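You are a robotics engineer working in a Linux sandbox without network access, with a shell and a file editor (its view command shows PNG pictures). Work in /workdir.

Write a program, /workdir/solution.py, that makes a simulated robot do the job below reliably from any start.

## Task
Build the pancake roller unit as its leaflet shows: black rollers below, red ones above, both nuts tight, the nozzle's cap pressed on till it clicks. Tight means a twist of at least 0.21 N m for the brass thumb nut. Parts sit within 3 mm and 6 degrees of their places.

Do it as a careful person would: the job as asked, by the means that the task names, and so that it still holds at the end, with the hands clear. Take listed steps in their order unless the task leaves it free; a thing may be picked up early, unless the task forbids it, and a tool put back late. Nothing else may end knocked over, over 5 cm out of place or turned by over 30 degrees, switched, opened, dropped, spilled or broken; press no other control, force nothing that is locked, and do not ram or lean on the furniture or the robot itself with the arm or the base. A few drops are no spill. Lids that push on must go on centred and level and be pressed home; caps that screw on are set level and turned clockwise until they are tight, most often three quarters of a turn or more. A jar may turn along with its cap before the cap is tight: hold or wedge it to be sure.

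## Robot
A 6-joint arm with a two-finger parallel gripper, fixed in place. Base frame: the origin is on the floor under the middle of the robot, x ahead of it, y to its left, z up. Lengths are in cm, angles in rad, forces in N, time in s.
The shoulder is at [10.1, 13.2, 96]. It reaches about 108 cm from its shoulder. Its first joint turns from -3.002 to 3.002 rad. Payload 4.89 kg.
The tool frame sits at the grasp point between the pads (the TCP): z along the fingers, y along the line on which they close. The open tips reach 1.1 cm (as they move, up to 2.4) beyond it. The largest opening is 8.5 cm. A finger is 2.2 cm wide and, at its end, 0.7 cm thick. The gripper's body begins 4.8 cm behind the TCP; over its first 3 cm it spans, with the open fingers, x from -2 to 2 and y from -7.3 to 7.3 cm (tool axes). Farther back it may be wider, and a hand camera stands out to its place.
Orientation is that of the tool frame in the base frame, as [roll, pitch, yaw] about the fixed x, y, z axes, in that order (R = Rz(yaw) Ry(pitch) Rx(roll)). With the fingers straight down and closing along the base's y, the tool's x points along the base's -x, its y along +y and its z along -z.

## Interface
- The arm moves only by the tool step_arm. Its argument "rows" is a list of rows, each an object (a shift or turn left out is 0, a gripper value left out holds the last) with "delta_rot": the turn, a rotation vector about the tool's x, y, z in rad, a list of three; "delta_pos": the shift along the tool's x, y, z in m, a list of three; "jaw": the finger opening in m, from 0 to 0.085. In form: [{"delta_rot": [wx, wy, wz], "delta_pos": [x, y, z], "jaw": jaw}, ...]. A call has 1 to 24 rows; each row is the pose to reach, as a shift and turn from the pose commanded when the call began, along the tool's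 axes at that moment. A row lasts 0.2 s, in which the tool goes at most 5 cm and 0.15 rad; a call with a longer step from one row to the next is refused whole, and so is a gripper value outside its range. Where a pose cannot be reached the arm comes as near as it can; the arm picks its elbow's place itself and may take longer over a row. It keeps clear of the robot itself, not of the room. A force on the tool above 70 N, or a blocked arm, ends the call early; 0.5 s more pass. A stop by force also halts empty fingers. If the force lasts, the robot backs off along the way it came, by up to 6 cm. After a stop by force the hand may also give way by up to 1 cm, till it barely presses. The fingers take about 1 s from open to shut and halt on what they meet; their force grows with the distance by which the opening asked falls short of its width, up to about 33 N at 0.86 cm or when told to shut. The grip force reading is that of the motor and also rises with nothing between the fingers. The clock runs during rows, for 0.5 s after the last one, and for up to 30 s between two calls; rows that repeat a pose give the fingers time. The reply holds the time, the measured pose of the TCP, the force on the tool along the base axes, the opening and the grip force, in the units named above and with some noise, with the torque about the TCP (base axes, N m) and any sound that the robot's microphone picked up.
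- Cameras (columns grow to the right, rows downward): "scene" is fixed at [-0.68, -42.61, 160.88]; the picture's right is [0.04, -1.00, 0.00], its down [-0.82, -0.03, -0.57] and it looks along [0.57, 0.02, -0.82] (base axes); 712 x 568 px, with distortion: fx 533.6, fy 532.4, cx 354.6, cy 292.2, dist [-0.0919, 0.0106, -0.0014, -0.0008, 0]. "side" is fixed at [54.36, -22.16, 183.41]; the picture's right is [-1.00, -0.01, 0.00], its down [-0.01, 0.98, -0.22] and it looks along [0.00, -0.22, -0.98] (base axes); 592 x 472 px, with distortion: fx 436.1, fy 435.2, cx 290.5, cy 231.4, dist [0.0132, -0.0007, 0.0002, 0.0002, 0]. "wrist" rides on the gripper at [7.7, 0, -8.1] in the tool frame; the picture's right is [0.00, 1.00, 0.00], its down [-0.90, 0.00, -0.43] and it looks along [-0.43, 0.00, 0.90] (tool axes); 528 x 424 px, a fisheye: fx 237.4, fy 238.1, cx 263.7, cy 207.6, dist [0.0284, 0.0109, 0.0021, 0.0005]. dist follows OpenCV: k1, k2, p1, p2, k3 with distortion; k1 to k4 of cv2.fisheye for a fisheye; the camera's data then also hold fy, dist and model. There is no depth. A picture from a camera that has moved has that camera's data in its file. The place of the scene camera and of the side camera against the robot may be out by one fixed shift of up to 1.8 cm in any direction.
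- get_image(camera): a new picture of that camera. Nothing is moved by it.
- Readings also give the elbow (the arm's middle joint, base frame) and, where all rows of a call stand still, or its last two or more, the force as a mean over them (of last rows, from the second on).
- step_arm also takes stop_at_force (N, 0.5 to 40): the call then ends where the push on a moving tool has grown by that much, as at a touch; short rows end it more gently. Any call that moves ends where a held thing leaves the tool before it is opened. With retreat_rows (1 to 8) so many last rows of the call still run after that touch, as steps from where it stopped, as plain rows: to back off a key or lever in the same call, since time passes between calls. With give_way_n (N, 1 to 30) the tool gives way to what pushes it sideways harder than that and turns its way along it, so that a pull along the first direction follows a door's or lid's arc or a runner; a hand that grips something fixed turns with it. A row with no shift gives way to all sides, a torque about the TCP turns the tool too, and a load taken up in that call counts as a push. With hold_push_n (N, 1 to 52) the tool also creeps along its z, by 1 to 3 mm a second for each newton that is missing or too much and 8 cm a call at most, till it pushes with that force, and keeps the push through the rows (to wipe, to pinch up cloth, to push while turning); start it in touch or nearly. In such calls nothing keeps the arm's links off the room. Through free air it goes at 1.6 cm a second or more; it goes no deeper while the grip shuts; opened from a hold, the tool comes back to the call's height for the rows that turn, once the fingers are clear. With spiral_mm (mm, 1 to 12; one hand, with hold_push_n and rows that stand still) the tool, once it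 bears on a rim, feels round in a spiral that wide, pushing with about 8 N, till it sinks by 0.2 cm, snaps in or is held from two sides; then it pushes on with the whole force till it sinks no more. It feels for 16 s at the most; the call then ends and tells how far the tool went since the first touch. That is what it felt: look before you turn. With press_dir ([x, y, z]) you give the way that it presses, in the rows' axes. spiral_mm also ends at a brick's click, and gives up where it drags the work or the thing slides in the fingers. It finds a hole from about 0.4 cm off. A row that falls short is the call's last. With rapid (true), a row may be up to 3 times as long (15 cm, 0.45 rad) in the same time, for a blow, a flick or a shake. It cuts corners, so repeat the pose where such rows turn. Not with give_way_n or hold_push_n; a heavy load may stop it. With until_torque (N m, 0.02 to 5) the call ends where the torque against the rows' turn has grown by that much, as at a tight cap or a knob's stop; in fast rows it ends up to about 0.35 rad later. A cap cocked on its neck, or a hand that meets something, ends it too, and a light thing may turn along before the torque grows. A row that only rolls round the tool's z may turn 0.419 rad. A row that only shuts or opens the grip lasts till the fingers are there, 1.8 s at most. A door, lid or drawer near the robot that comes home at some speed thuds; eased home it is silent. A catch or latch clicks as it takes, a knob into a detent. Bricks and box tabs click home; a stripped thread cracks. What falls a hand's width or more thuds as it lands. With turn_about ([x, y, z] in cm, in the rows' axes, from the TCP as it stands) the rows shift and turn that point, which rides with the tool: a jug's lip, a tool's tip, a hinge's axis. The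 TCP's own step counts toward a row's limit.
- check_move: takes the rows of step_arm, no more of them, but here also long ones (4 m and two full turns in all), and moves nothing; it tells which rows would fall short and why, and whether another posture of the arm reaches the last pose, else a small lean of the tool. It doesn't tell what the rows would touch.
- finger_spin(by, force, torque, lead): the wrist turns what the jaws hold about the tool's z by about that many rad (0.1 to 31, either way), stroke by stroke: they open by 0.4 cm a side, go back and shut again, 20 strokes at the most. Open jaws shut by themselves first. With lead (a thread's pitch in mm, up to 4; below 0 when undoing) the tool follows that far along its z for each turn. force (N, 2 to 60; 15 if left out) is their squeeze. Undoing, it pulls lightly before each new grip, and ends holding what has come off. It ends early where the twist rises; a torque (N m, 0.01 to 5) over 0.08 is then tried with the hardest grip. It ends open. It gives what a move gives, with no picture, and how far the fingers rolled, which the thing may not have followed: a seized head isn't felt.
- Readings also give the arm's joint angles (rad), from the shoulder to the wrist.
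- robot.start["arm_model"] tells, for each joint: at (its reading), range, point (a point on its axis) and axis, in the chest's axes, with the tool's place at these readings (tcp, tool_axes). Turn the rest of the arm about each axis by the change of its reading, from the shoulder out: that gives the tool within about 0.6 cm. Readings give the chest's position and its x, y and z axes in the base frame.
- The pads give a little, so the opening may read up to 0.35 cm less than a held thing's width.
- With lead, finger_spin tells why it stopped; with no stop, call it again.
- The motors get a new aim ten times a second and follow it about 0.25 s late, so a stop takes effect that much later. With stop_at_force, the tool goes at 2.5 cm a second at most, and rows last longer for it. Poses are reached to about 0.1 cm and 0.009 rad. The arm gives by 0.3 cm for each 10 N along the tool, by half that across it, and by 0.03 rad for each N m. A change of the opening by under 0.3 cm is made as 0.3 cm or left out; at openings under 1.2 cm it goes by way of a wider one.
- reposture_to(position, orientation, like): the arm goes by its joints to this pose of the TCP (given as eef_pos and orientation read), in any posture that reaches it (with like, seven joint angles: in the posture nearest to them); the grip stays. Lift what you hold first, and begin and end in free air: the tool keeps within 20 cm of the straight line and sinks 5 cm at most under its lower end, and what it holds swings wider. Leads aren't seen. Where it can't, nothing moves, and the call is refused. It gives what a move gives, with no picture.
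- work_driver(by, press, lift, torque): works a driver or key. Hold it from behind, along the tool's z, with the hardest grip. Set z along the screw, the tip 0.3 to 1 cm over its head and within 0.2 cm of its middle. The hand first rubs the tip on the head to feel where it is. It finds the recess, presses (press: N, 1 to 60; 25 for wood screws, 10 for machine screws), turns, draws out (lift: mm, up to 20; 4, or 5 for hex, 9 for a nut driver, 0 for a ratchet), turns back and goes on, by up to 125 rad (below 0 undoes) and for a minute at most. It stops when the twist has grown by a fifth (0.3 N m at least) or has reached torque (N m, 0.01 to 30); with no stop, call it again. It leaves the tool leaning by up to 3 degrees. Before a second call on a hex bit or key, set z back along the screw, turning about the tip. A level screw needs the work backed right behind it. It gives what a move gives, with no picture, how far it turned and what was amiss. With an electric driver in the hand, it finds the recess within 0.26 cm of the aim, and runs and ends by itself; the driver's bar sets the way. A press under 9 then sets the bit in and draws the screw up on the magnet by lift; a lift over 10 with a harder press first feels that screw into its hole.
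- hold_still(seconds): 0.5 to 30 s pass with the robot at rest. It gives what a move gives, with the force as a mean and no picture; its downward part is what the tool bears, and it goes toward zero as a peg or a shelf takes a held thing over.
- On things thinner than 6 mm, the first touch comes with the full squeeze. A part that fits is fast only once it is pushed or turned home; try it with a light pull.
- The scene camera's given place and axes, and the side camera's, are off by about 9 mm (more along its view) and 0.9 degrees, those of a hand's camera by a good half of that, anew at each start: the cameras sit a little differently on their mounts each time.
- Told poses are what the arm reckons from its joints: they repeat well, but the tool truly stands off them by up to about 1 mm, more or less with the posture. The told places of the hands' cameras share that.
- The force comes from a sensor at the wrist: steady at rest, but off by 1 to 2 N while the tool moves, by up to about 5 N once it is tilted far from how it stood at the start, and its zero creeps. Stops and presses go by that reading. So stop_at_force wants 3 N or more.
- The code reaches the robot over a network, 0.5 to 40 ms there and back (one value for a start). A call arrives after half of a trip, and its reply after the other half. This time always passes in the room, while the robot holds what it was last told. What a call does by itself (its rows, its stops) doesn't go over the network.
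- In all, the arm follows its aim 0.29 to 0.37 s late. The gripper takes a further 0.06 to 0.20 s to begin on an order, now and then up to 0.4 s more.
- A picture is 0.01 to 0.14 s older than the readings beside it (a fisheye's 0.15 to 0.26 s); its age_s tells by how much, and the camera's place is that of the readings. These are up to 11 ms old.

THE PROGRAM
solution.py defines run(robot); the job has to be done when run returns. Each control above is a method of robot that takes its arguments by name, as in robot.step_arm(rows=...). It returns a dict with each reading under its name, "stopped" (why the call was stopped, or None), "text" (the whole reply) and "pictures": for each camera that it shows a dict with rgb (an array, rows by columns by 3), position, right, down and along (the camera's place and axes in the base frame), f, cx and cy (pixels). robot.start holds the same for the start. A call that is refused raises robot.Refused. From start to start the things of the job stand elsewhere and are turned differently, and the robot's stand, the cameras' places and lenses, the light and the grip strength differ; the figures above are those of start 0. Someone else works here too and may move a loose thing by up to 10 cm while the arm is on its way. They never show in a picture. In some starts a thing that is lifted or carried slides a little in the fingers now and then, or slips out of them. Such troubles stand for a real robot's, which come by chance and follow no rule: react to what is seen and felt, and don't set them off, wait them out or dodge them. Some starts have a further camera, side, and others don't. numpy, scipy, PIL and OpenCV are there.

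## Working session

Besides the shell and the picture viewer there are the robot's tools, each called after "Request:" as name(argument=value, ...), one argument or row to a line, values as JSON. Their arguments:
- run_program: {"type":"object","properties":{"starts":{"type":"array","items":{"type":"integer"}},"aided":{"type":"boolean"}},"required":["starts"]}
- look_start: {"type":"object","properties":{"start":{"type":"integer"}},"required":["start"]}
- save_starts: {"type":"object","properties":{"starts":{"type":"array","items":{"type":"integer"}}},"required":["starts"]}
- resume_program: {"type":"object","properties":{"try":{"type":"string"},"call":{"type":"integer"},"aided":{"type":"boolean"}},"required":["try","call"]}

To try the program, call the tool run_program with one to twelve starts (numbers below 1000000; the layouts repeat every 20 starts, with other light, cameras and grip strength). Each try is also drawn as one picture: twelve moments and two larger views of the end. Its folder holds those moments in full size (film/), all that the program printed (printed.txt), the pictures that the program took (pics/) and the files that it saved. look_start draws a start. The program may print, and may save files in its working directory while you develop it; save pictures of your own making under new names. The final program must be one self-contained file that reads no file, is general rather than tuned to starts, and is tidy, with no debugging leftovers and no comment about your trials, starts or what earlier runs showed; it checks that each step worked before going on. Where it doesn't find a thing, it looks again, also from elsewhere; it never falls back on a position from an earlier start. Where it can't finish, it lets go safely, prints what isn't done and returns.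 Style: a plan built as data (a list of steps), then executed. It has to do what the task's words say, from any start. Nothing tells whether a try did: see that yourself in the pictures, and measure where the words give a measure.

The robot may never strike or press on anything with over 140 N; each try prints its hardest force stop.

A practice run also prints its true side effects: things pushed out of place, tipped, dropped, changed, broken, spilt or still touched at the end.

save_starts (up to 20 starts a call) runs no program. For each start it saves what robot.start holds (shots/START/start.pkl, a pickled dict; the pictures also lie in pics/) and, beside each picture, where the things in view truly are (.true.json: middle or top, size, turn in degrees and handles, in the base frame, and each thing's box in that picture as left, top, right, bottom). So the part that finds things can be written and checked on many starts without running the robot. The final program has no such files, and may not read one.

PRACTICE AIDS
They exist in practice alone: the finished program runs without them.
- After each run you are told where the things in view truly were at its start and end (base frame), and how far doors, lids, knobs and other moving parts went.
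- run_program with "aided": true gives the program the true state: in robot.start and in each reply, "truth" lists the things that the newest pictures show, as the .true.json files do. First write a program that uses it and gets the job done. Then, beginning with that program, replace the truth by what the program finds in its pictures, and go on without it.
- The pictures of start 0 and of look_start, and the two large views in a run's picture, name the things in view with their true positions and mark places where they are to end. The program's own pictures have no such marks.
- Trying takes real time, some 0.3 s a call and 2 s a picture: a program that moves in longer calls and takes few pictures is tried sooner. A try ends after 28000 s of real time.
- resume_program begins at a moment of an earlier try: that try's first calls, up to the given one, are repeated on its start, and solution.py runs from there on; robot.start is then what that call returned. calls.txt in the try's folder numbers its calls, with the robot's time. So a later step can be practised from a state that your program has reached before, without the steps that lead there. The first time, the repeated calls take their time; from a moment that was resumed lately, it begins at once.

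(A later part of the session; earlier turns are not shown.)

Request:
run_program(
  starts=[97,98,99,100,101,102,103,104,105,106,107,108],
)

```text
start 97: the program ran to its end; ended at 1138 s after 342 calls; force stops 0; side effects: none; picture: runs/041_start97/film.png
truly, at the start (base frame, cm): roller frame middle [61.7, -45.2, 80.6], turned -138.0 degrees; crumb pan middle [71.8, -13.5, 74.9], turned -136.0 degrees; black roller middle [90.3, -23.7, 76.5], turned -152.0 degrees; black roller middle [79.4, -29.6, 76.5], turned -152.0 degrees; red roller middle [73.9, -32.6, 76.5], turned -152.0 degrees; red roller middle [84.8, -26.7, 76.5], turned -152.0 degrees; blue spacer middle [46.5, -50.1, 75.6], turned 92.0 degrees; blue spacer middle [59.7, -65.0, 75.6], turned -98.0 degrees; blue spacer middle [36.2, -39.7, 75.6], turned -89.0 degrees; blue spacer middle [43.4, -45.7, 75.6], turned -115.0 degrees; yellow wiper middle [28.5, -52.7, 75.3], turned -149.0 degrees; keeper bar middle [46.5, -63.4, 74.5], turned 40.0 degrees; keeper bar middle [50.8, -67.9, 74.5], turned -138.0 degrees; white bridge middle [39.4, -60.6, 74.5], turned -40.0 degrees; batter nozzle middle [57.9, -21.0, 76.4], turned 107.0 degrees; brass thumb nut middle [48.5, -29.1, 74.8], turned 55.0 degrees
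truly, at the end (base frame, cm): roller frame middle [61.7, -45.2, 80.6], turned -138.0 degrees; crumb pan middle [61.7, -45.3, 75.9], turned -138.0 degrees; black roller middle [58.2, -48.5, 79.0], turned -138.0 degrees; black roller middle [65.2, -42.1, 79.0], turned -138.0 degrees; red roller middle [65.3, -42.0, 83.2], turned -138.0 degrees; red roller middle [58.1, -48.5, 83.2], turned -138.0 degrees; blue spacer middle [54.0, -43.8, 81.1], turned 42.0 degrees; blue spacer middle [62.2, -53.1, 81.1], turned -138.0 degrees; blue spacer middle [61.1, -37.5, 81.1], turned 42.0 degrees; blue spacer middle [69.4, -46.7, 81.1], turned 42.0 degrees; yellow wiper middle [56.2, -50.2, 82.3], turned -138.0 degrees; keeper bar middle [57.6, -40.6, 84.3], turned 42.0 degrees; keeper bar middle [65.8, -49.9, 84.3], turned -138.0 degrees; white bridge middle [61.7, -45.3, 85.3], turned 42.0 degrees; batter nozzle middle [61.7, -45.2, 86.0], turned 89.0 degrees; brass thumb nut middle [57.5, -40.6, 86.6], turned 22.0 degrees

start 98: the program ran to its end; ended at 1410 s after 434 calls; force stops 0; side effects: none; picture: runs/041_start98/film.png
truly, at the start (base frame, cm): roller frame middle [57.9, -35.4, 80.6], turned -30.0 degrees; crumb pan middle [69.0, -3.3, 74.9], turned 52.0 degrees; black roller middle [91.0, -10.0, 76.5], turned -138.0 degrees; black roller middle [81.7, -18.3, 76.5], turned -138.0 degrees; red roller middle [77.1, -22.4, 76.5], turned -138.0 degrees; red roller middle [86.4, -14.1, 76.5], turned -138.0 degrees; blue spacer middle [31.7, -31.7, 75.6], turned 16.0 degrees; blue spacer middle [34.4, -46.9, 75.6], turned -103.0 degrees; blue spacer middle [29.0, -35.5, 75.6], turned 55.0 degrees; blue spacer middle [20.2, -45.6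, 75.6], turned -124.0 degrees; yellow wiper middle [30.7, -39.0, 75.3], turned -42.0 degrees; keeper bar middle [52.9, -62.1, 74.5], turned -167.0 degrees; keeper bar middle [36.8, -63.4, 74.5], turned 137.0 degrees; white bridge middle [41.0, -52.0, 74.5], turned -33.0 degrees; batter nozzle middle [40.2, -19.0, 76.4], turned -34.0 degrees; brass thumb nut middle [49.5, -17.6, 74.8], turned 5.0 degrees
truly, at the end (base frame, cm): roller frame middle [57.9, -35.4, 80.6], turned -30.0 degrees; crumb pan middle [57.9, -35.4, 75.9], turned -30.0 degrees; black roller middle [62.1, -37.8, 79.0], turned 150.0 degrees; black roller middle [53.8, -33.0, 79.0], turned 150.0 degrees; red roller middle [53.7, -33.0, 83.2], turned 150.0 degrees; red roller middle [62.0, -37.8, 83.2], turned 150.0 degrees; blue spacer middle [50.6, -38.3, 81.1], turned -30.0 degrees; blue spacer middle [65.2, -32.4, 81.1], turned -30.0 degrees; blue spacer middle [56.9, -27.6, 81.1], turned 150.0 degrees; blue spacer middle [59.0, -43.1, 81.1], turned -30.0 degrees; yellow wiper middle [64.3, -39.2, 82.3], turned -30.0 degrees; keeper bar middle [61.1, -30.0, 84.3], turned 149.0 degrees; keeper bar middle [54.9, -40.8, 84.3], turned 150.0 degrees; white bridge middle [57.9, -35.4, 85.3], turned -30.0 degrees; batter nozzle middle [57.8, -35.5, 86.0], turned -101.0 degrees; brass thumb nut middle [61.0, -30.0, 86.6], turned 5.0 degrees
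cap: it slipped out of the fingers
cap: it slipped out of the fingers

start 99: the program ran to its end; ended at 1203 s after 375 calls; force stops 0; side effects: none; picture: runs/041_start99/film.png
truly, at the start (base frame, cm): roller frame middle [73.0, -45.7, 80.6], turned 52.0 degrees; crumb pan middle [81.6, -14.3, 74.9], turned -133.0 degrees; black roller middle [102.5, -22.1, 76.5], turned -142.0 degrees; black roller middle [92.8, -29.8, 76.5], turned -142.0 degrees; red roller middle [87.9, -33.6, 76.5], turned -142.0 degrees; red roller middle [97.6, -25.9, 76.5], turned -142.0 degrees; blue spacer middle [50.5, -51.4, 75.6], turned 50.0 degrees; blue spacer middle [44.3, -51.0, 75.6], turned 86.0 degrees; blue spacer middle [49.4, -47.1, 75.6], turned -134.0 degrees; blue spacer middle [60.0, -33.3, 75.6], turned 47.0 degrees; yellow wiper middle [42.4, -68.8, 75.3], turned -152.0 degrees; keeper bar middle [56.0, -70.1, 74.5], turned -128.0 degrees; keeper bar middle [69.7, -83.8, 74.5], turned -77.0 degrees; white bridge middle [53.3, -61.1, 74.5], turned -59.0 degrees; batter nozzle middle [34.6, -55.0, 76.4], turned 0.0 degrees; brass thumb nut middle [67.7, -30.3, 74.8], turned -1.0 degrees
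truly, at the end (base frame, cm): roller frame middle [73.0, -45.7, 80.6], turned 52.0 degrees; crumb pan middle [73.1, -45.7, 75.9], turned -127.0 degrees; black roller middle [75.9, -41.9, 79.0], turned -128.0 degrees; black roller middle [70.1, -49.5, 79.0], turned -128.0 degrees; red roller middle [70.1, -49.6, 83.2], turned -128.0 degrees; red roller middle [76.0, -41.9, 83.2], turned -128.0 degrees; blue spacer middle [71.1, -38.1, 81.1], turned 52.0 degrees; blue spacer middle [65.2, -45.8, 81.1], turned 53.0 degrees; blue spacer middle [80.9, -45.7, 81.1], turned -128.0 degrees; blue spacer middle [75.1, -53.3, 81.1], turned 53.0 degrees; yellow wiper middle [77.6, -39.8, 82.3], turned -128.0 degrees; keeper bar middle [78.0, -49.5, 84.3], turned -128.0 degrees; keeper bar middle [68.1, -42.0, 84.3], turned -127.0 degrees; white bridge middle [73.0, -45.8, 85.3], turned 52.0 degrees; batter nozzle middle [73.0, -45.9, 86.0], turned 23.0 degrees; brass thumb nut middle [78.0, -49.5, 86.6], turned -26.0 degrees
spacer: it slipped out of the fingers
thumb nut: it slipped out of the fingers

start 100: the program ran to its end; ended at 1074 s after 343 calls; force stops 0; side effects: none; picture: runs/041_start100/film.png
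truly, at the start (base frame, cm): roller frame middle [64.7, -44.9, 80.6], turned -135.0 degrees; crumb pan middle [77.5, -13.5, 74.9], turned -112.0 degrees; black roller middle [93.3, -23.3, 76.5], turned -135.0 degrees; black roller middle [84.6, -32.1, 76.5], turned -135.0 degrees; red roller middle [80.2, -36.5, 76.5], turned -135.0 degrees; red roller middle [89.0, -27.7, 76.5], turned -135.0 degrees; blue spacer middle [58.9, -32.2, 75.6], turned -80.0 degrees; blue spacer middle [59.7, -62.3, 75.6], turned -27.0 degrees; blue spacer middle [28.0, -62.9, 75.6], turned 134.0 degrees; blue spacer middle [50.3, -53.0, 75.6], turned 96.0 degrees; yellow wiper middle [35.8, -56.4, 75.3], turned 100.0 degrees; keeper bar middle [76.1, -55.9, 74.5], turned -130.0 degrees; keeper bar middle [61.8, -78.9, 74.5], turned -41.0 degrees; white bridge middle [40.2, -71.6, 74.5], turned 66.0 degrees; batter nozzle middle [44.8, -63.2, 76.4], turned 53.0 degrees; brass thumb nut middle [61.5, -24.4, 74.8], turned 32.0 degrees
truly, at the end (base frame, cm): roller frame middle [64.7, -44.9, 80.6], turned -135.0 degrees; crumb pan middle [64.7, -44.9, 75.9], turned -135.0 degrees; black roller middle [61.4, -48.3, 79.0], turned -135.0 degrees; black roller middle [68.1, -41.5, 79.0], turned -135.0 degrees; red roller middle [68.1, -41.5, 83.2], turned -136.0 degrees; red roller middle [61.4, -48.3, 83.2], turned -134.0 degrees; blue spacer middle [63.8, -37.2, 81.1], turned 45.0 degrees; blue spacer middle [65.6, -52.7, 81.1], turned -135.0 degrees; blue spacer middle [72.4, -45.9, 81.1], turned -135.0 degrees; blue spacer middle [56.9, -43.9, 81.1], turned 45.0 degrees; yellow wiper middle [59.5, -50.2, 82.3], turned 45.0 degrees; keeper bar middle [60.3, -40.6, 84.3], turned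 -135.0 degrees; keeper bar middle [69.1, -49.2, 84.3], turned -135.0 degrees; white bridge middle [64.7, -44.9, 85.3], turned 45.0 degrees; batter nozzle middle [64.7, -45.0, 86.0], turned 66.0 degrees; brass thumb nut middle [60.3, -40.5, 86.6], turned -4.0 degrees

start 101: the program ran to its end; ended at 1156 s after 346 calls; force stops 0; side effects: none; picture: runs/041_start101/film.png
truly, at the start (base frame, cm): roller frame middle [53.8, -41.0, 80.6], turned -134.0 degrees; crumb pan middle [65.9, -10.6, 74.9], turned -132.0 degrees; black roller middle [87.4, -22.6, 76.5], turned -136.0 degrees; black roller middle [78.4, -31.2, 76.5], turned -136.0 degrees; red roller middle [74.0, -35.4, 76.5], turned -136.0 degrees; red roller middle [82.9, -26.9, 76.5], turned -136.0 degrees; blue spacer middle [29.0, -47.1, 75.6], turned -1.0 degrees; blue spacer middle [58.5, -57.3, 75.6], turned 62.0 degrees; blue spacer middle [53.4, -59.4, 75.6], turned 21.0 degrees; blue spacer middle [32.7, -44.1, 75.6], turned 79.0 degrees; yellow wiper middle [30.1, -52.7, 75.3], turned -45.0 degrees; keeper bar middle [37.6, -65.0, 74.5], turned -127.0 degrees; keeper bar middle [43.8, -71.4, 74.5], turned 56.0 degrees; white bridge middle [36.2, -58.0, 74.5], turned -47.0 degrees; batter nozzle middle [17.9, -56.6, 76.4], turned 93.0 degrees; brass thumb nut middle [49.1, -27.6, 74.8], turned 33.0 degrees
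truly, at the end (base frame, cm): roller frame middle [53.8, -41.0, 80.6], turned -134.0 degrees; crumb pan middle [53.8, -41.0, 75.9], turned -134.0 degrees; black roller middle [50.5, -44.5, 79.0], turned -134.0 degrees; black roller middle [57.2, -37.5, 79.0], turned -134.0 degrees; red roller middle [57.1, -37.5, 83.2], turned -134.0 degrees; red roller middle [50.5, -44.5, 83.2], turned -135.0 degrees; blue spacer middle [61.6, -41.8, 81.1], turned -134.0 degrees; blue spacer middle [54.9, -48.7, 81.1], turned 46.0 degrees; blue spacer middle [46.1, -40.1, 81.1], turned -134.0 degrees; blue spacer middle [52.7, -33.2, 81.1], turned 46.0 degrees; yellow wiper middle [48.8, -46.4, 82.3], turned 45.0 degrees; keeper bar middle [49.4, -36.6, 84.3], turned -135.0 degrees; keeper bar middle [58.4, -45.3, 84.3], turned 46.0 degrees; white bridge middle [53.8, -41.0, 85.3], turned 46.0 degrees; batter nozzle middle [53.8, -41.0, 86.0], turned 139.0 degrees; brass thumb nut middle [58.3, -45.3, 86.6], turned 2.0 degrees

start 102: the program ran to its end; ended at 1188 s after 361 calls; force stops 0; side effects: none; picture: runs/041_start102/film.png
truly, at the start (base frame, cm): roller frame middle [68.2, -41.4, 80.6], turned -135.0 degrees; crumb pan middle [77.3, -14.0, 74.9], turned -138.0 degrees; black roller middle [95.5, -18.8, 76.5], turned -116.0 degrees; black roller middle [90.0, -29.9, 76.5], turned -116.0 degrees; red roller middle [87.3, -35.5, 76.5], turned -116.0 degrees; red roller middle [92.8, -24.3, 76.5], turned -116.0 degrees; blue spacer middle [51.2, -43.3, 75.6], turned 6.0 degrees; blue spacer middle [44.4, -46.0, 75.6], turned 151.0 degrees; blue spacer middle [38.3, -48.2, 75.6], turned -116.0 degrees; blue spacer middle [45.8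, -61.4, 75.6], turned 72.0 degrees; yellow wiper middle [51.5, -54.1, 75.3], turned -75.0 degrees; keeper bar middle [54.0, -64.1, 74.5], turned -135.0 degrees; keeper bar middle [60.9, -71.6, 74.5], turned 68.0 degrees; white bridge middle [38.0, -62.8, 74.5], turned 30.0 degrees; batter nozzle middle [77.0, -57.4, 76.4], turned -112.0 degrees; brass thumb nut middle [81.1, -48.6, 74.8], turned 76.0 degrees
truly, at the end (base frame, cm): roller frame middle [68.2, -41.4, 80.6], turned -135.0 degrees; crumb pan middle [68.2, -41.4, 75.9], turned -135.0 degrees; black roller middle [64.9, -44.7, 79.0], turned -135.0 degrees; black roller middle [71.6, -38.0, 79.0], turned -135.0 degrees; red roller middle [71.7, -37.9, 83.2], turned -135.0 degrees; red roller middle [64.8, -44.8, 83.2], turned -135.0 degrees; blue spacer middle [60.5, -40.4, 81.1], turned -135.0 degrees; blue spacer middle [76.0, -42.3, 81.1], turned -135.0 degrees; blue spacer middle [67.3, -33.6, 81.1], turned 45.0 degrees; blue spacer middle [69.3, -49.2, 81.1], turned 45.0 degrees; yellow wiper middle [63.0, -46.6, 82.3], turned -135.0 degrees; keeper bar middle [63.8, -37.0, 84.3], turned 45.0 degrees; keeper bar middle [72.7, -45.8, 84.3], turned -135.0 degrees; white bridge middle [68.3, -41.4, 85.3], turned 45.0 degrees; batter nozzle middle [68.2, -41.4, 86.0], turned -53.0 degrees; brass thumb nut middle [72.6, -45.7, 86.6], turned -150.0 degrees
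thumb nut: it was not where it had been seen

start 103: the program ran to its end; ended at 1265 s after 368 calls; force stops 0; side effects: none; picture: runs/041_start103/film.png
truly, at the start (base frame, cm): roller frame middle [66.7, -44.0, 80.6], turned -43.0 degrees; crumb pan middle [67.0, -17.4, 74.9], turned -148.0 degrees; black roller middle [91.9, -21.7, 76.5], turned -136.0 degrees; black roller middle [82.9, -30.3, 76.5], turned -136.0 degrees; red roller middle [78.5, -34.6, 76.5], turned -136.0 degrees; red roller middle [87.4, -26.0, 76.5], turned -136.0 degrees; blue spacer middle [32.0, -59.3, 75.6], turned -49.0 degrees; blue spacer middle [36.0, -70.2, 75.6], turned -133.0 degrees; blue spacer middle [48.4, -53.5, 75.6], turned 154.0 degrees; blue spacer middle [43.4, -54.9, 75.6], turned 105.0 degrees; yellow wiper middle [48.4, -40.8, 75.3], turned -45.0 degrees; keeper bar middle [39.4, -60.5, 74.5], turned 133.0 degrees; keeper bar middle [56.0, -62.9, 74.5], turned 44.0 degrees; white bridge middle [62.8, -80.8, 74.5], turned -62.0 degrees; batter nozzle middle [22.5, -52.1, 76.4], turned 73.0 degrees; brass thumb nut middle [51.4, -26.3, 74.8], turned 35.0 degrees
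truly, at the end (base frame, cm): roller frame middle [66.7, -44.0, 80.6], turned -43.0 degrees; crumb pan middle [66.6, -44.1, 75.9], turned 137.0 degrees; black roller middle [70.2, -47.4, 79.0], turned 137.0 degrees; black roller middle [63.2, -40.8, 79.0], turned 137.0 degrees; red roller middle [63.0, -40.8, 83.2], turned 137.0 degrees; red roller middle [70.1, -47.3, 83.2], turned 137.0 degrees; blue spacer middle [58.9, -45.3, 81.1], turned -43.0 degrees; blue spacer middle [74.3, -42.8, 81.1], turned -43.0 degrees; blue spacer middle [65.9, -51.9, 81.1], turned 137.0 degrees; blue spacer middle [67.3, -36.2, 81.1], turned 137.0 degrees; yellow wiper middle [72.1, -49.1, 82.3], turned 137.0 degrees; keeper bar middle [62.4, -48.5, 84.3], turned 137.0 degrees; keeper bar middle [70.8, -39.4, 84.3], turned 137.0 degrees; white bridge middle [66.7, -44.1, 85.3], turned 137.0 degrees; batter nozzle middle [66.6, -44.1, 86.0], turned 105.0 degrees; brass thumb nut middle [62.4, -48.6, 86.6], turned 25.0 degrees
bridge: the fingers did not close on it

start 104: the program ran to its end; ended at 1089 s after 348 calls; force stops 0; side effects: none; picture: runs/041_start104/film.png
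truly, at the start (base frame, cm): roller frame middle [68.8, -39.9, 80.6], turned -136.0 degrees; crumb pan middle [78.0, -14.7, 74.9], turned 39.0 degrees; black roller middle [96.6, -18.8, 76.5], turned -133.0 degrees; black roller middle [88.2, -27.9, 76.5], turned -133.0 degrees; red roller middle [84.0, -32.5, 76.5], turned -133.0 degrees; red roller middle [92.4, -23.4, 76.5], turned -133.0 degrees; blue spacer middle [39.8, -54.3, 75.6], turned -165.0 degrees; blue spacer middle [44.0, -63.9, 75.6], turned 53.0 degrees; blue spacer middle [50.2, -61.1, 75.6], turned -8.0 degrees; blue spacer middle [45.0, -71.1, 75.6], turned 78.0 degrees; yellow wiper middle [40.4, -40.9, 75.3], turned -44.0 degrees; keeper bar middle [55.0, -62.3, 74.5], turned -132.0 degrees; keeper bar middle [58.4, -78.6, 74.5], turned 132.0 degrees; white bridge middle [51.0, -52.2, 74.5], turned -38.0 degrees; batter nozzle middle [44.9, -46.5, 76.4], turned 98.0 degrees; brass thumb nut middle [60.9, -23.8, 74.8], turned -61.0 degrees
truly, at the end (base frame, cm): roller frame middle [68.8, -39.9, 80.6], turned -136.0 degrees; crumb pan middle [68.8, -40.0, 75.9], turned 44.0 degrees; black roller middle [65.4, -43.3, 79.0], turned -136.0 degrees; black roller middle [72.3, -36.6, 79.0], turned -136.0 degrees; red roller middle [72.3, -36.7, 83.2], turned -137.0 degrees; red roller middle [65.4, -43.2, 83.2], turned -136.0 degrees; blue spacer middle [68.0, -32.2, 81.1], turned -136.0 degrees; blue spacer middle [76.5, -41.1, 81.1], turned -136.0 degrees; blue spacer middle [61.1, -38.7, 81.1], turned -136.0 degrees; blue spacer middle [69.6, -47.7, 81.1], turned 44.0 degrees; yellow wiper middle [63.4, -45.1, 82.3], turned 44.0 degrees; keeper bar middle [64.5, -35.5, 84.3], turned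 44.0 degrees; keeper bar middle [73.1, -44.5, 84.3], turned -136.0 degrees; white bridge middle [68.8, -39.9, 85.3], turned 43.0 degrees; batter nozzle middle [68.8, -40.0, 86.0], turned 127.0 degrees; brass thumb nut middle [64.5, -35.4, 86.6], turned -96.0 degrees

start 105: the program ran to its end; ended at 1268 s after 377 calls; force stops 0; side effects: none; picture: runs/041_start105/film.png
truly, at the start (base frame, cm): roller frame middle [68.1, -40.9, 80.6], turned -135.0 degrees; crumb pan middle [77.1, -11.9, 74.9], turned -137.0 degrees; black roller middle [95.7, -17.7, 76.5], turned -127.0 degrees; black roller middle [88.2, -27.6, 76.5], turned -127.0 degrees; red roller middle [84.5, -32.6, 76.5], turned -127.0 degrees; red roller middle [92.0, -22.7, 76.5], turned -127.0 degrees; blue spacer middle [62.7, -25.7, 75.6], turned -125.0 degrees; blue spacer middle [44.2, -46.4, 75.6], turned -155.0 degrees; blue spacer middle [69.6, -54.2, 75.6], turned -52.0 degrees; blue spacer middle [51.0, -48.5, 75.6], turned 154.0 degrees; yellow wiper middle [72.1, -57.6, 75.3], turned -50.0 degrees; keeper bar middle [55.6, -70.1, 74.5], turned -129.0 degrees; keeper bar middle [53.1, -63.5, 74.5], turned -147.0 degrees; white bridge middle [40.0, -55.3, 74.5], turned 20.0 degrees; batter nozzle middle [45.8, -40.1, 76.4], turned -128.0 degrees; brass thumb nut middle [58.3, -29.2, 74.8], turned 77.0 degrees
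truly, at the end (base frame, cm): roller frame middle [68.1, -40.9, 80.6], turned -135.0 degrees; crumb pan middle [68.2, -41.0, 75.9], turned -134.0 degrees; black roller middle [64.9, -44.4, 79.0], turned -135.0 degrees; black roller middle [71.5, -37.6, 79.0], turned -134.0 degrees; red roller middle [71.5, -37.4, 83.2], turned -135.0 degrees; red roller middle [64.7, -44.3, 83.2], turned -135.0 degrees; blue spacer middle [67.0, -33.1, 81.1], turned 45.0 degrees; blue spacer middle [60.3, -40.0, 81.1], turned 45.0 degrees; blue spacer middle [69.1, -48.7, 81.1], turned -135.0 degrees; blue spacer middle [75.9, -41.8, 81.1], turned -134.0 degrees; yellow wiper middle [62.9, -46.2, 82.3], turned 45.0 degrees; keeper bar middle [72.6, -45.3, 84.3], turned 46.0 degrees; keeper bar middle [63.8, -36.5, 84.3], turned 46.0 degrees; white bridge middle [68.1, -40.9, 85.3], turned 46.0 degrees; batter nozzle middle [68.2, -41.0, 86.0], turned -112.0 degrees; brass thumb nut middle [63.7, -36.6, 86.6], turned 63.0 degrees
spacer: it was not where it had been seen

start 106: the program ran to its end; ended at 1266 s after 374 calls; force stops 0; side effects: none; picture: runs/041_start106/film.png
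truly, at the start (base frame, cm): roller frame middle [67.8, -40.7, 80.6], turned -134.0 degrees; crumb pan middle [79.3, -11.7, 74.9], turned -128.0 degrees; black roller middle [98.0, -21.8, 76.5], turned -131.0 degrees; black roller middle [89.9, -31.2, 76.5], turned -131.0 degrees; red roller middle [85.8, -35.9, 76.5], turned -131.0 degrees; red roller middle [93.9, -26.5, 76.5], turned -131.0 degrees; blue spacer middle [53.7, -46.6, 75.6], turned -109.0 degrees; blue spacer middle [45.4, -42.6, 75.6], turned -81.0 degrees; blue spacer middle [37.1, -50.6, 75.6], turned -13.0 degrees; blue spacer middle [45.9, -74.2, 75.6], turned -132.0 degrees; yellow wiper middle [34.5, -60.8, 75.3], turned 37.0 degrees; keeper bar middle [53.6, -61.8, 74.5], turned -128.0 degrees; keeper bar middle [69.2, -78.7, 74.5], turned -54.0 degrees; white bridge middle [46.9, -56.9, 74.5], turned -27.0 degrees; batter nozzle middle [79.9, -48.2, 76.4], turned -89.0 degrees; brass thumb nut middle [58.4, -29.5, 74.8], turned 167.0 degrees
truly, at the end (base frame, cm): roller frame middle [67.8, -40.7, 80.6], turned -134.0 degrees; crumb pan middle [67.7, -40.7, 75.9], turned -134.0 degrees; black roller middle [64.4, -44.1, 79.0], turned -134.0 degrees; black roller middle [71.2, -37.2, 79.0], turned -134.0 degrees; red roller middle [71.1, -37.3, 83.2], turned -134.0 degrees; red roller middle [64.4, -44.1, 83.2], turned -135.0 degrees; blue spacer middle [75.6, -41.6, 81.1], turned 46.0 degrees; blue spacer middle [66.7, -32.9, 81.1], turned 46.0 degrees; blue spacer middle [60.1, -39.8, 81.1], turned -134.0 degrees; blue spacer middle [68.8, -48.4, 81.1], turned -134.0 degrees; yellow wiper middle [62.7, -46.1, 82.3], turned 46.0 degrees; keeper bar middle [63.4, -36.4, 84.3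], turned 46.0 degrees; keeper bar middle [72.3, -44.9, 84.3], turned 46.0 degrees; white bridge middle [67.8, -40.7, 85.3], turned 46.0 degrees; batter nozzle middle [67.8, -40.8, 86.0], turned -89.0 degrees; brass thumb nut middle [72.2, -45.0, 86.6], turned 137.0 degrees
spacer: it was not where it had been seen

start 107: the program ran to its end; ended at 1155 s after 357 calls; force stops 0; side effects: none; picture: runs/041_start107/film.png
truly, at the start (base frame, cm): roller frame middle [60.1, -39.9, 80.6], turned -140.0 degrees; crumb pan middle [69.2, -8.0, 74.9], turned -120.0 degrees; black roller middle [88.7, -15.8, 76.5], turned -128.0 degrees; black roller middle [81.0, -25.5, 76.5], turned -128.0 degrees; red roller middle [77.1, -30.4, 76.5], turned -128.0 degrees; red roller middle [84.8, -20.7, 76.5], turned -128.0 degrees; blue spacer middle [42.9, -59.4, 75.6], turned 56.0 degrees; blue spacer middle [59.4, -22.7, 75.6], turned 79.0 degrees; blue spacer middle [38.9, -39.7, 75.6], turned -90.0 degrees; blue spacer middle [26.2, -44.6, 75.6], turned 57.0 degrees; yellow wiper middle [23.2, -53.0, 75.3], turned -147.0 degrees; keeper bar middle [49.4, -73.7, 74.5], turned 32.0 degrees; keeper bar middle [47.7, -64.7, 74.5], turned -135.0 degrees; white bridge middle [38.9, -54.4, 74.5], turned -45.0 degrees; batter nozzle middle [49.1, -53.0, 76.4], turned 126.0 degrees; brass thumb nut middle [46.6, -26.9, 74.8], turned 132.0 degrees
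truly, at the end (base frame, cm): roller frame middle [60.1, -39.9, 80.6], turned -140.0 degrees; crumb pan middle [60.2, -39.9, 75.9], turned -140.0 degrees; black roller middle [56.5, -43.0, 79.0], turned -140.0 degrees; black roller middle [63.8, -36.9, 79.0], turned -140.0 degrees; red roller middle [63.9, -36.8, 83.2], turned -140.0 degrees; red roller middle [56.4, -43.1, 83.2], turned -140.0 degrees; blue spacer middle [60.4, -47.7, 81.1], turned 40.0 degrees; blue spacer middle [52.4, -38.3, 81.1], turned 40.0 degrees; blue spacer middle [67.9, -41.5, 81.1], turned 40.0 degrees; blue spacer middle [59.9, -32.1, 81.1], turned -140.0 degrees; yellow wiper middle [54.5, -44.7, 82.3], turned -140.0 degrees; keeper bar middle [64.1, -44.6, 84.3], turned -140.0 degrees; keeper bar middle [56.2, -35.2, 84.3], turned 40.0 degrees; white bridge middle [60.2, -40.0, 85.3], turned 40.0 degrees; batter nozzle middle [60.2, -39.9, 86.0], turned 120.0 degrees; brass thumb nut middle [56.1, -35.2, 86.6], turned 114.0 degrees

start 108: the program ran to its end; ended at 1111 s after 343 calls; force stops 0; side effects: none; picture: runs/041_start108/film.png
truly, at the start (base frame, cm): roller frame middle [70.8, -46.7, 80.6], turned 31.0 degrees; crumb pan middle [82.2, -10.6, 74.9], turned -139.0 degrees; black roller middle [97.5, -21.7, 76.5], turned -145.0 degrees; black roller middle [87.3, -28.8, 76.5], turned -145.0 degrees; red roller middle [82.2, -32.3, 76.5], turned -145.0 degrees; red roller middle [92.4, -25.3, 76.5], turned -145.0 degrees; blue spacer middle [67.3, -28.0, 75.6], turned -29.0 degrees; blue spacer middle [53.6, -30.0, 75.6], turned -17.0 degrees; blue spacer middle [41.1, -65.8, 75.6], turned 167.0 degrees; blue spacer middle [32.3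, -50.1, 75.6], turned -18.0 degrees; yellow wiper middle [41.8, -55.9, 75.3], turned -23.0 degrees; keeper bar middle [51.8, -66.8, 74.5], turned -133.0 degrees; keeper bar middle [57.3, -70.7, 74.5], turned -123.0 degrees; white bridge middle [51.1, -59.7, 74.5], turned -42.0 degrees; batter nozzle middle [46.7, -45.6, 76.4], turned -19.0 degrees; brass thumb nut middle [63.1, -33.9, 74.8], turned -169.0 degrees
truly, at the end (base frame, cm): roller frame middle [70.8, -46.7, 80.6], turned 31.0 degrees; crumb pan middle [70.8, -46.7, 75.9], turned -149.0 degrees; black roller middle [74.9, -44.2, 79.0], turned -148.0 degrees; black roller middle [66.8, -49.2, 79.0], turned -149.0 degrees; red roller middle [66.8, -49.2, 83.2], turned -149.0 degrees; red roller middle [75.0, -44.2, 83.2], turned -149.0 degrees; blue spacer middle [78.1, -49.5, 81.1], turned 31.0 degrees; blue spacer middle [69.9, -54.5, 81.1], turned 31.0 degrees; blue spacer middle [71.7, -38.9, 81.1], turned -149.0 degrees; blue spacer middle [63.4, -43.9, 81.1], turned 31.0 degrees; yellow wiper middle [77.2, -42.9, 82.3], turned 31.0 degrees; keeper bar middle [74.0, -52.0, 84.3], turned 31.0 degrees; keeper bar middle [67.7, -41.4, 84.3], turned 31.0 degrees; white bridge middle [70.8, -46.8, 85.3], turned 31.0 degrees; batter nozzle middle [70.8, -46.7, 86.0], turned -3.0 degrees; brass thumb nut middle [67.6, -41.4, 86.6], turned 180.0 degrees
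```

```bash
cd /workdir; cmp solution.py runs/041_start108/solution.py && echo same; cp solution.py dev/final_041.py; grep -l -E "Stopped|not clear" runs/041_*/printed.txt; python3 - <<'E'
import cv2,glob,numpy as np
ims=[]
for s in range(97,109):
    f=sorted(glob.glob(f'/workdir/runs/041_start{s}/pics/*_wrist.png'))[-1]
    im=cv2.imread(f)[40:340,104:424]; im=cv2.resize(im,None,fx=1.4,fy=1.4,interpolation=cv2.INTER_CUBIC)
    cv2.putText(im,str(s),(6,24),0,.8,(0,255,255),2); ims.append(im)
cv2.imwrite('/tmp/ends.png',np.vstack([np.hstack(ims[i:i+4]) for i in (0,4,8)]))
E
```

```text
same
```

View /tmp/ends.png

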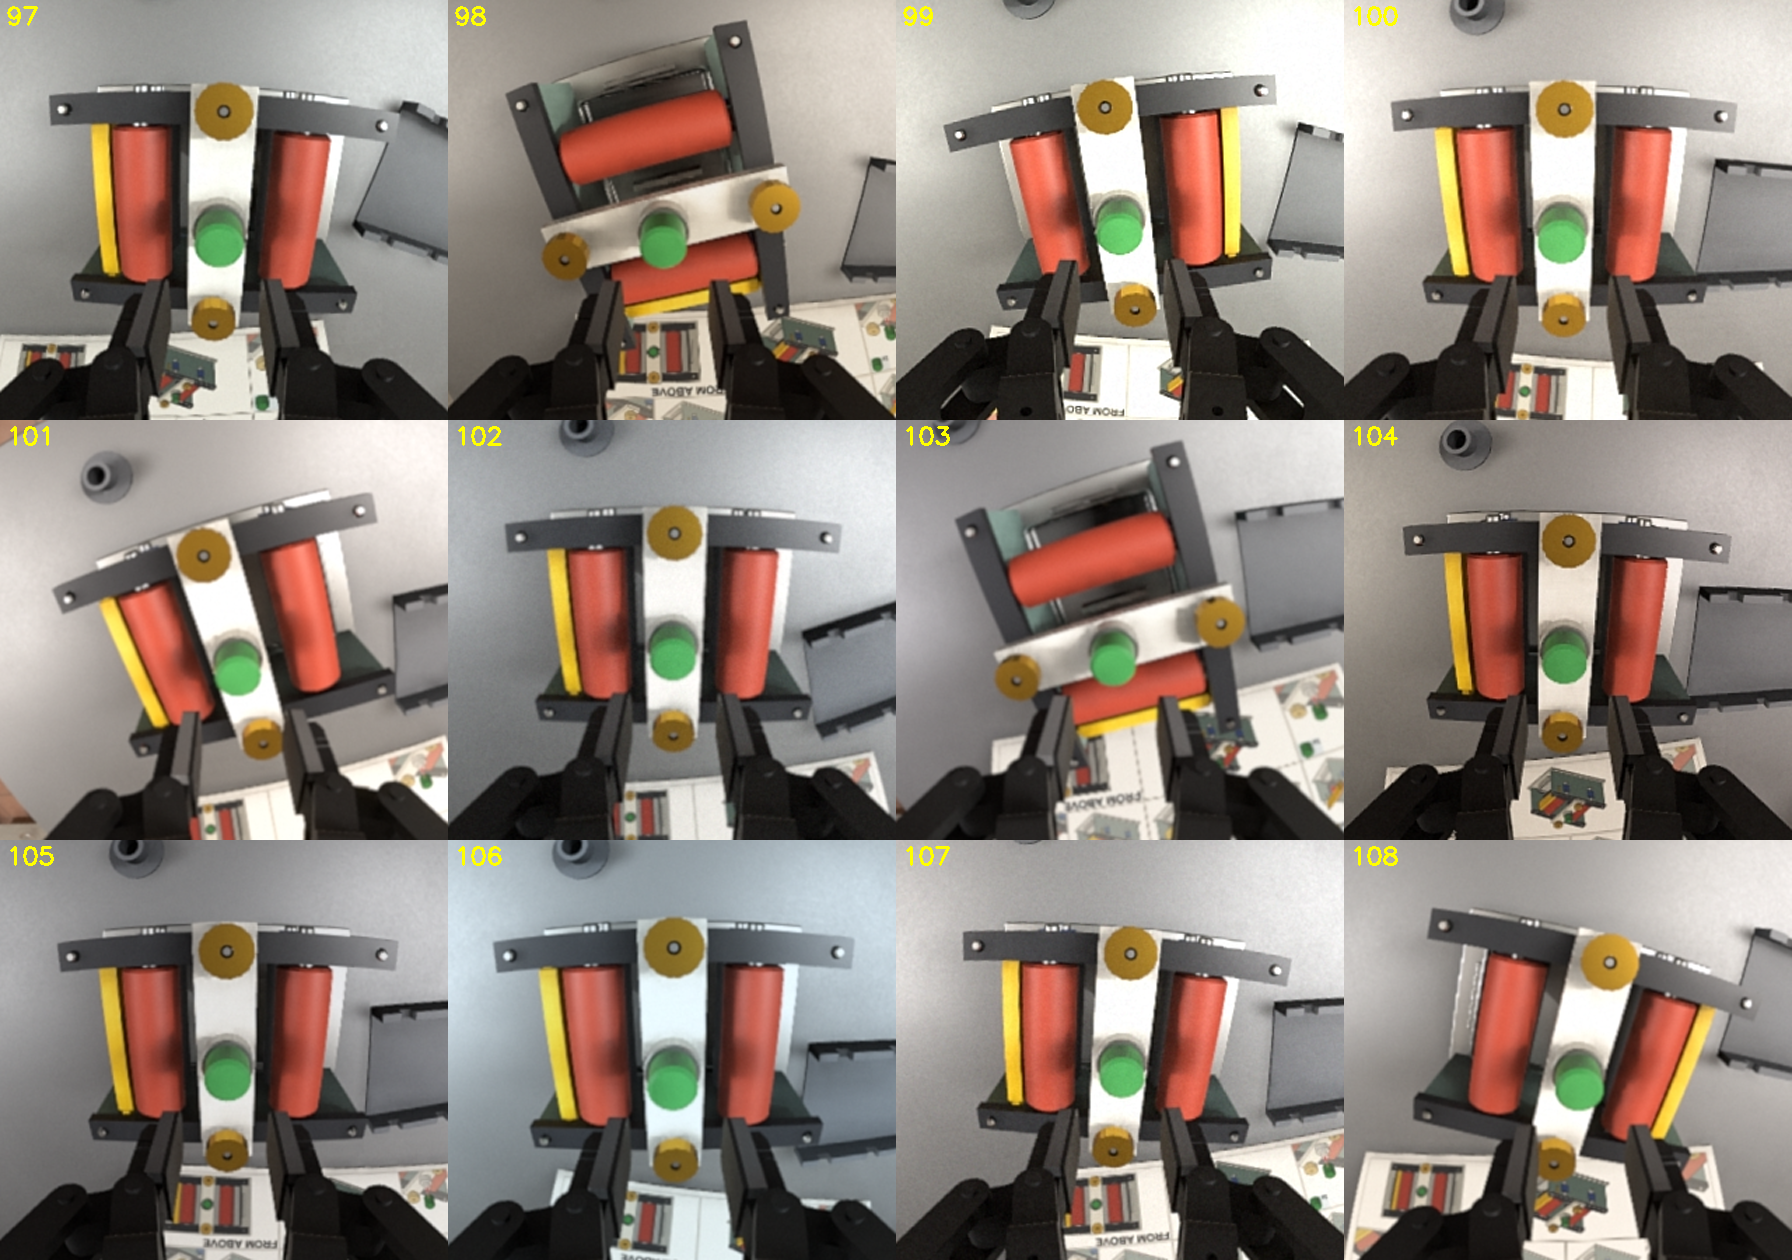

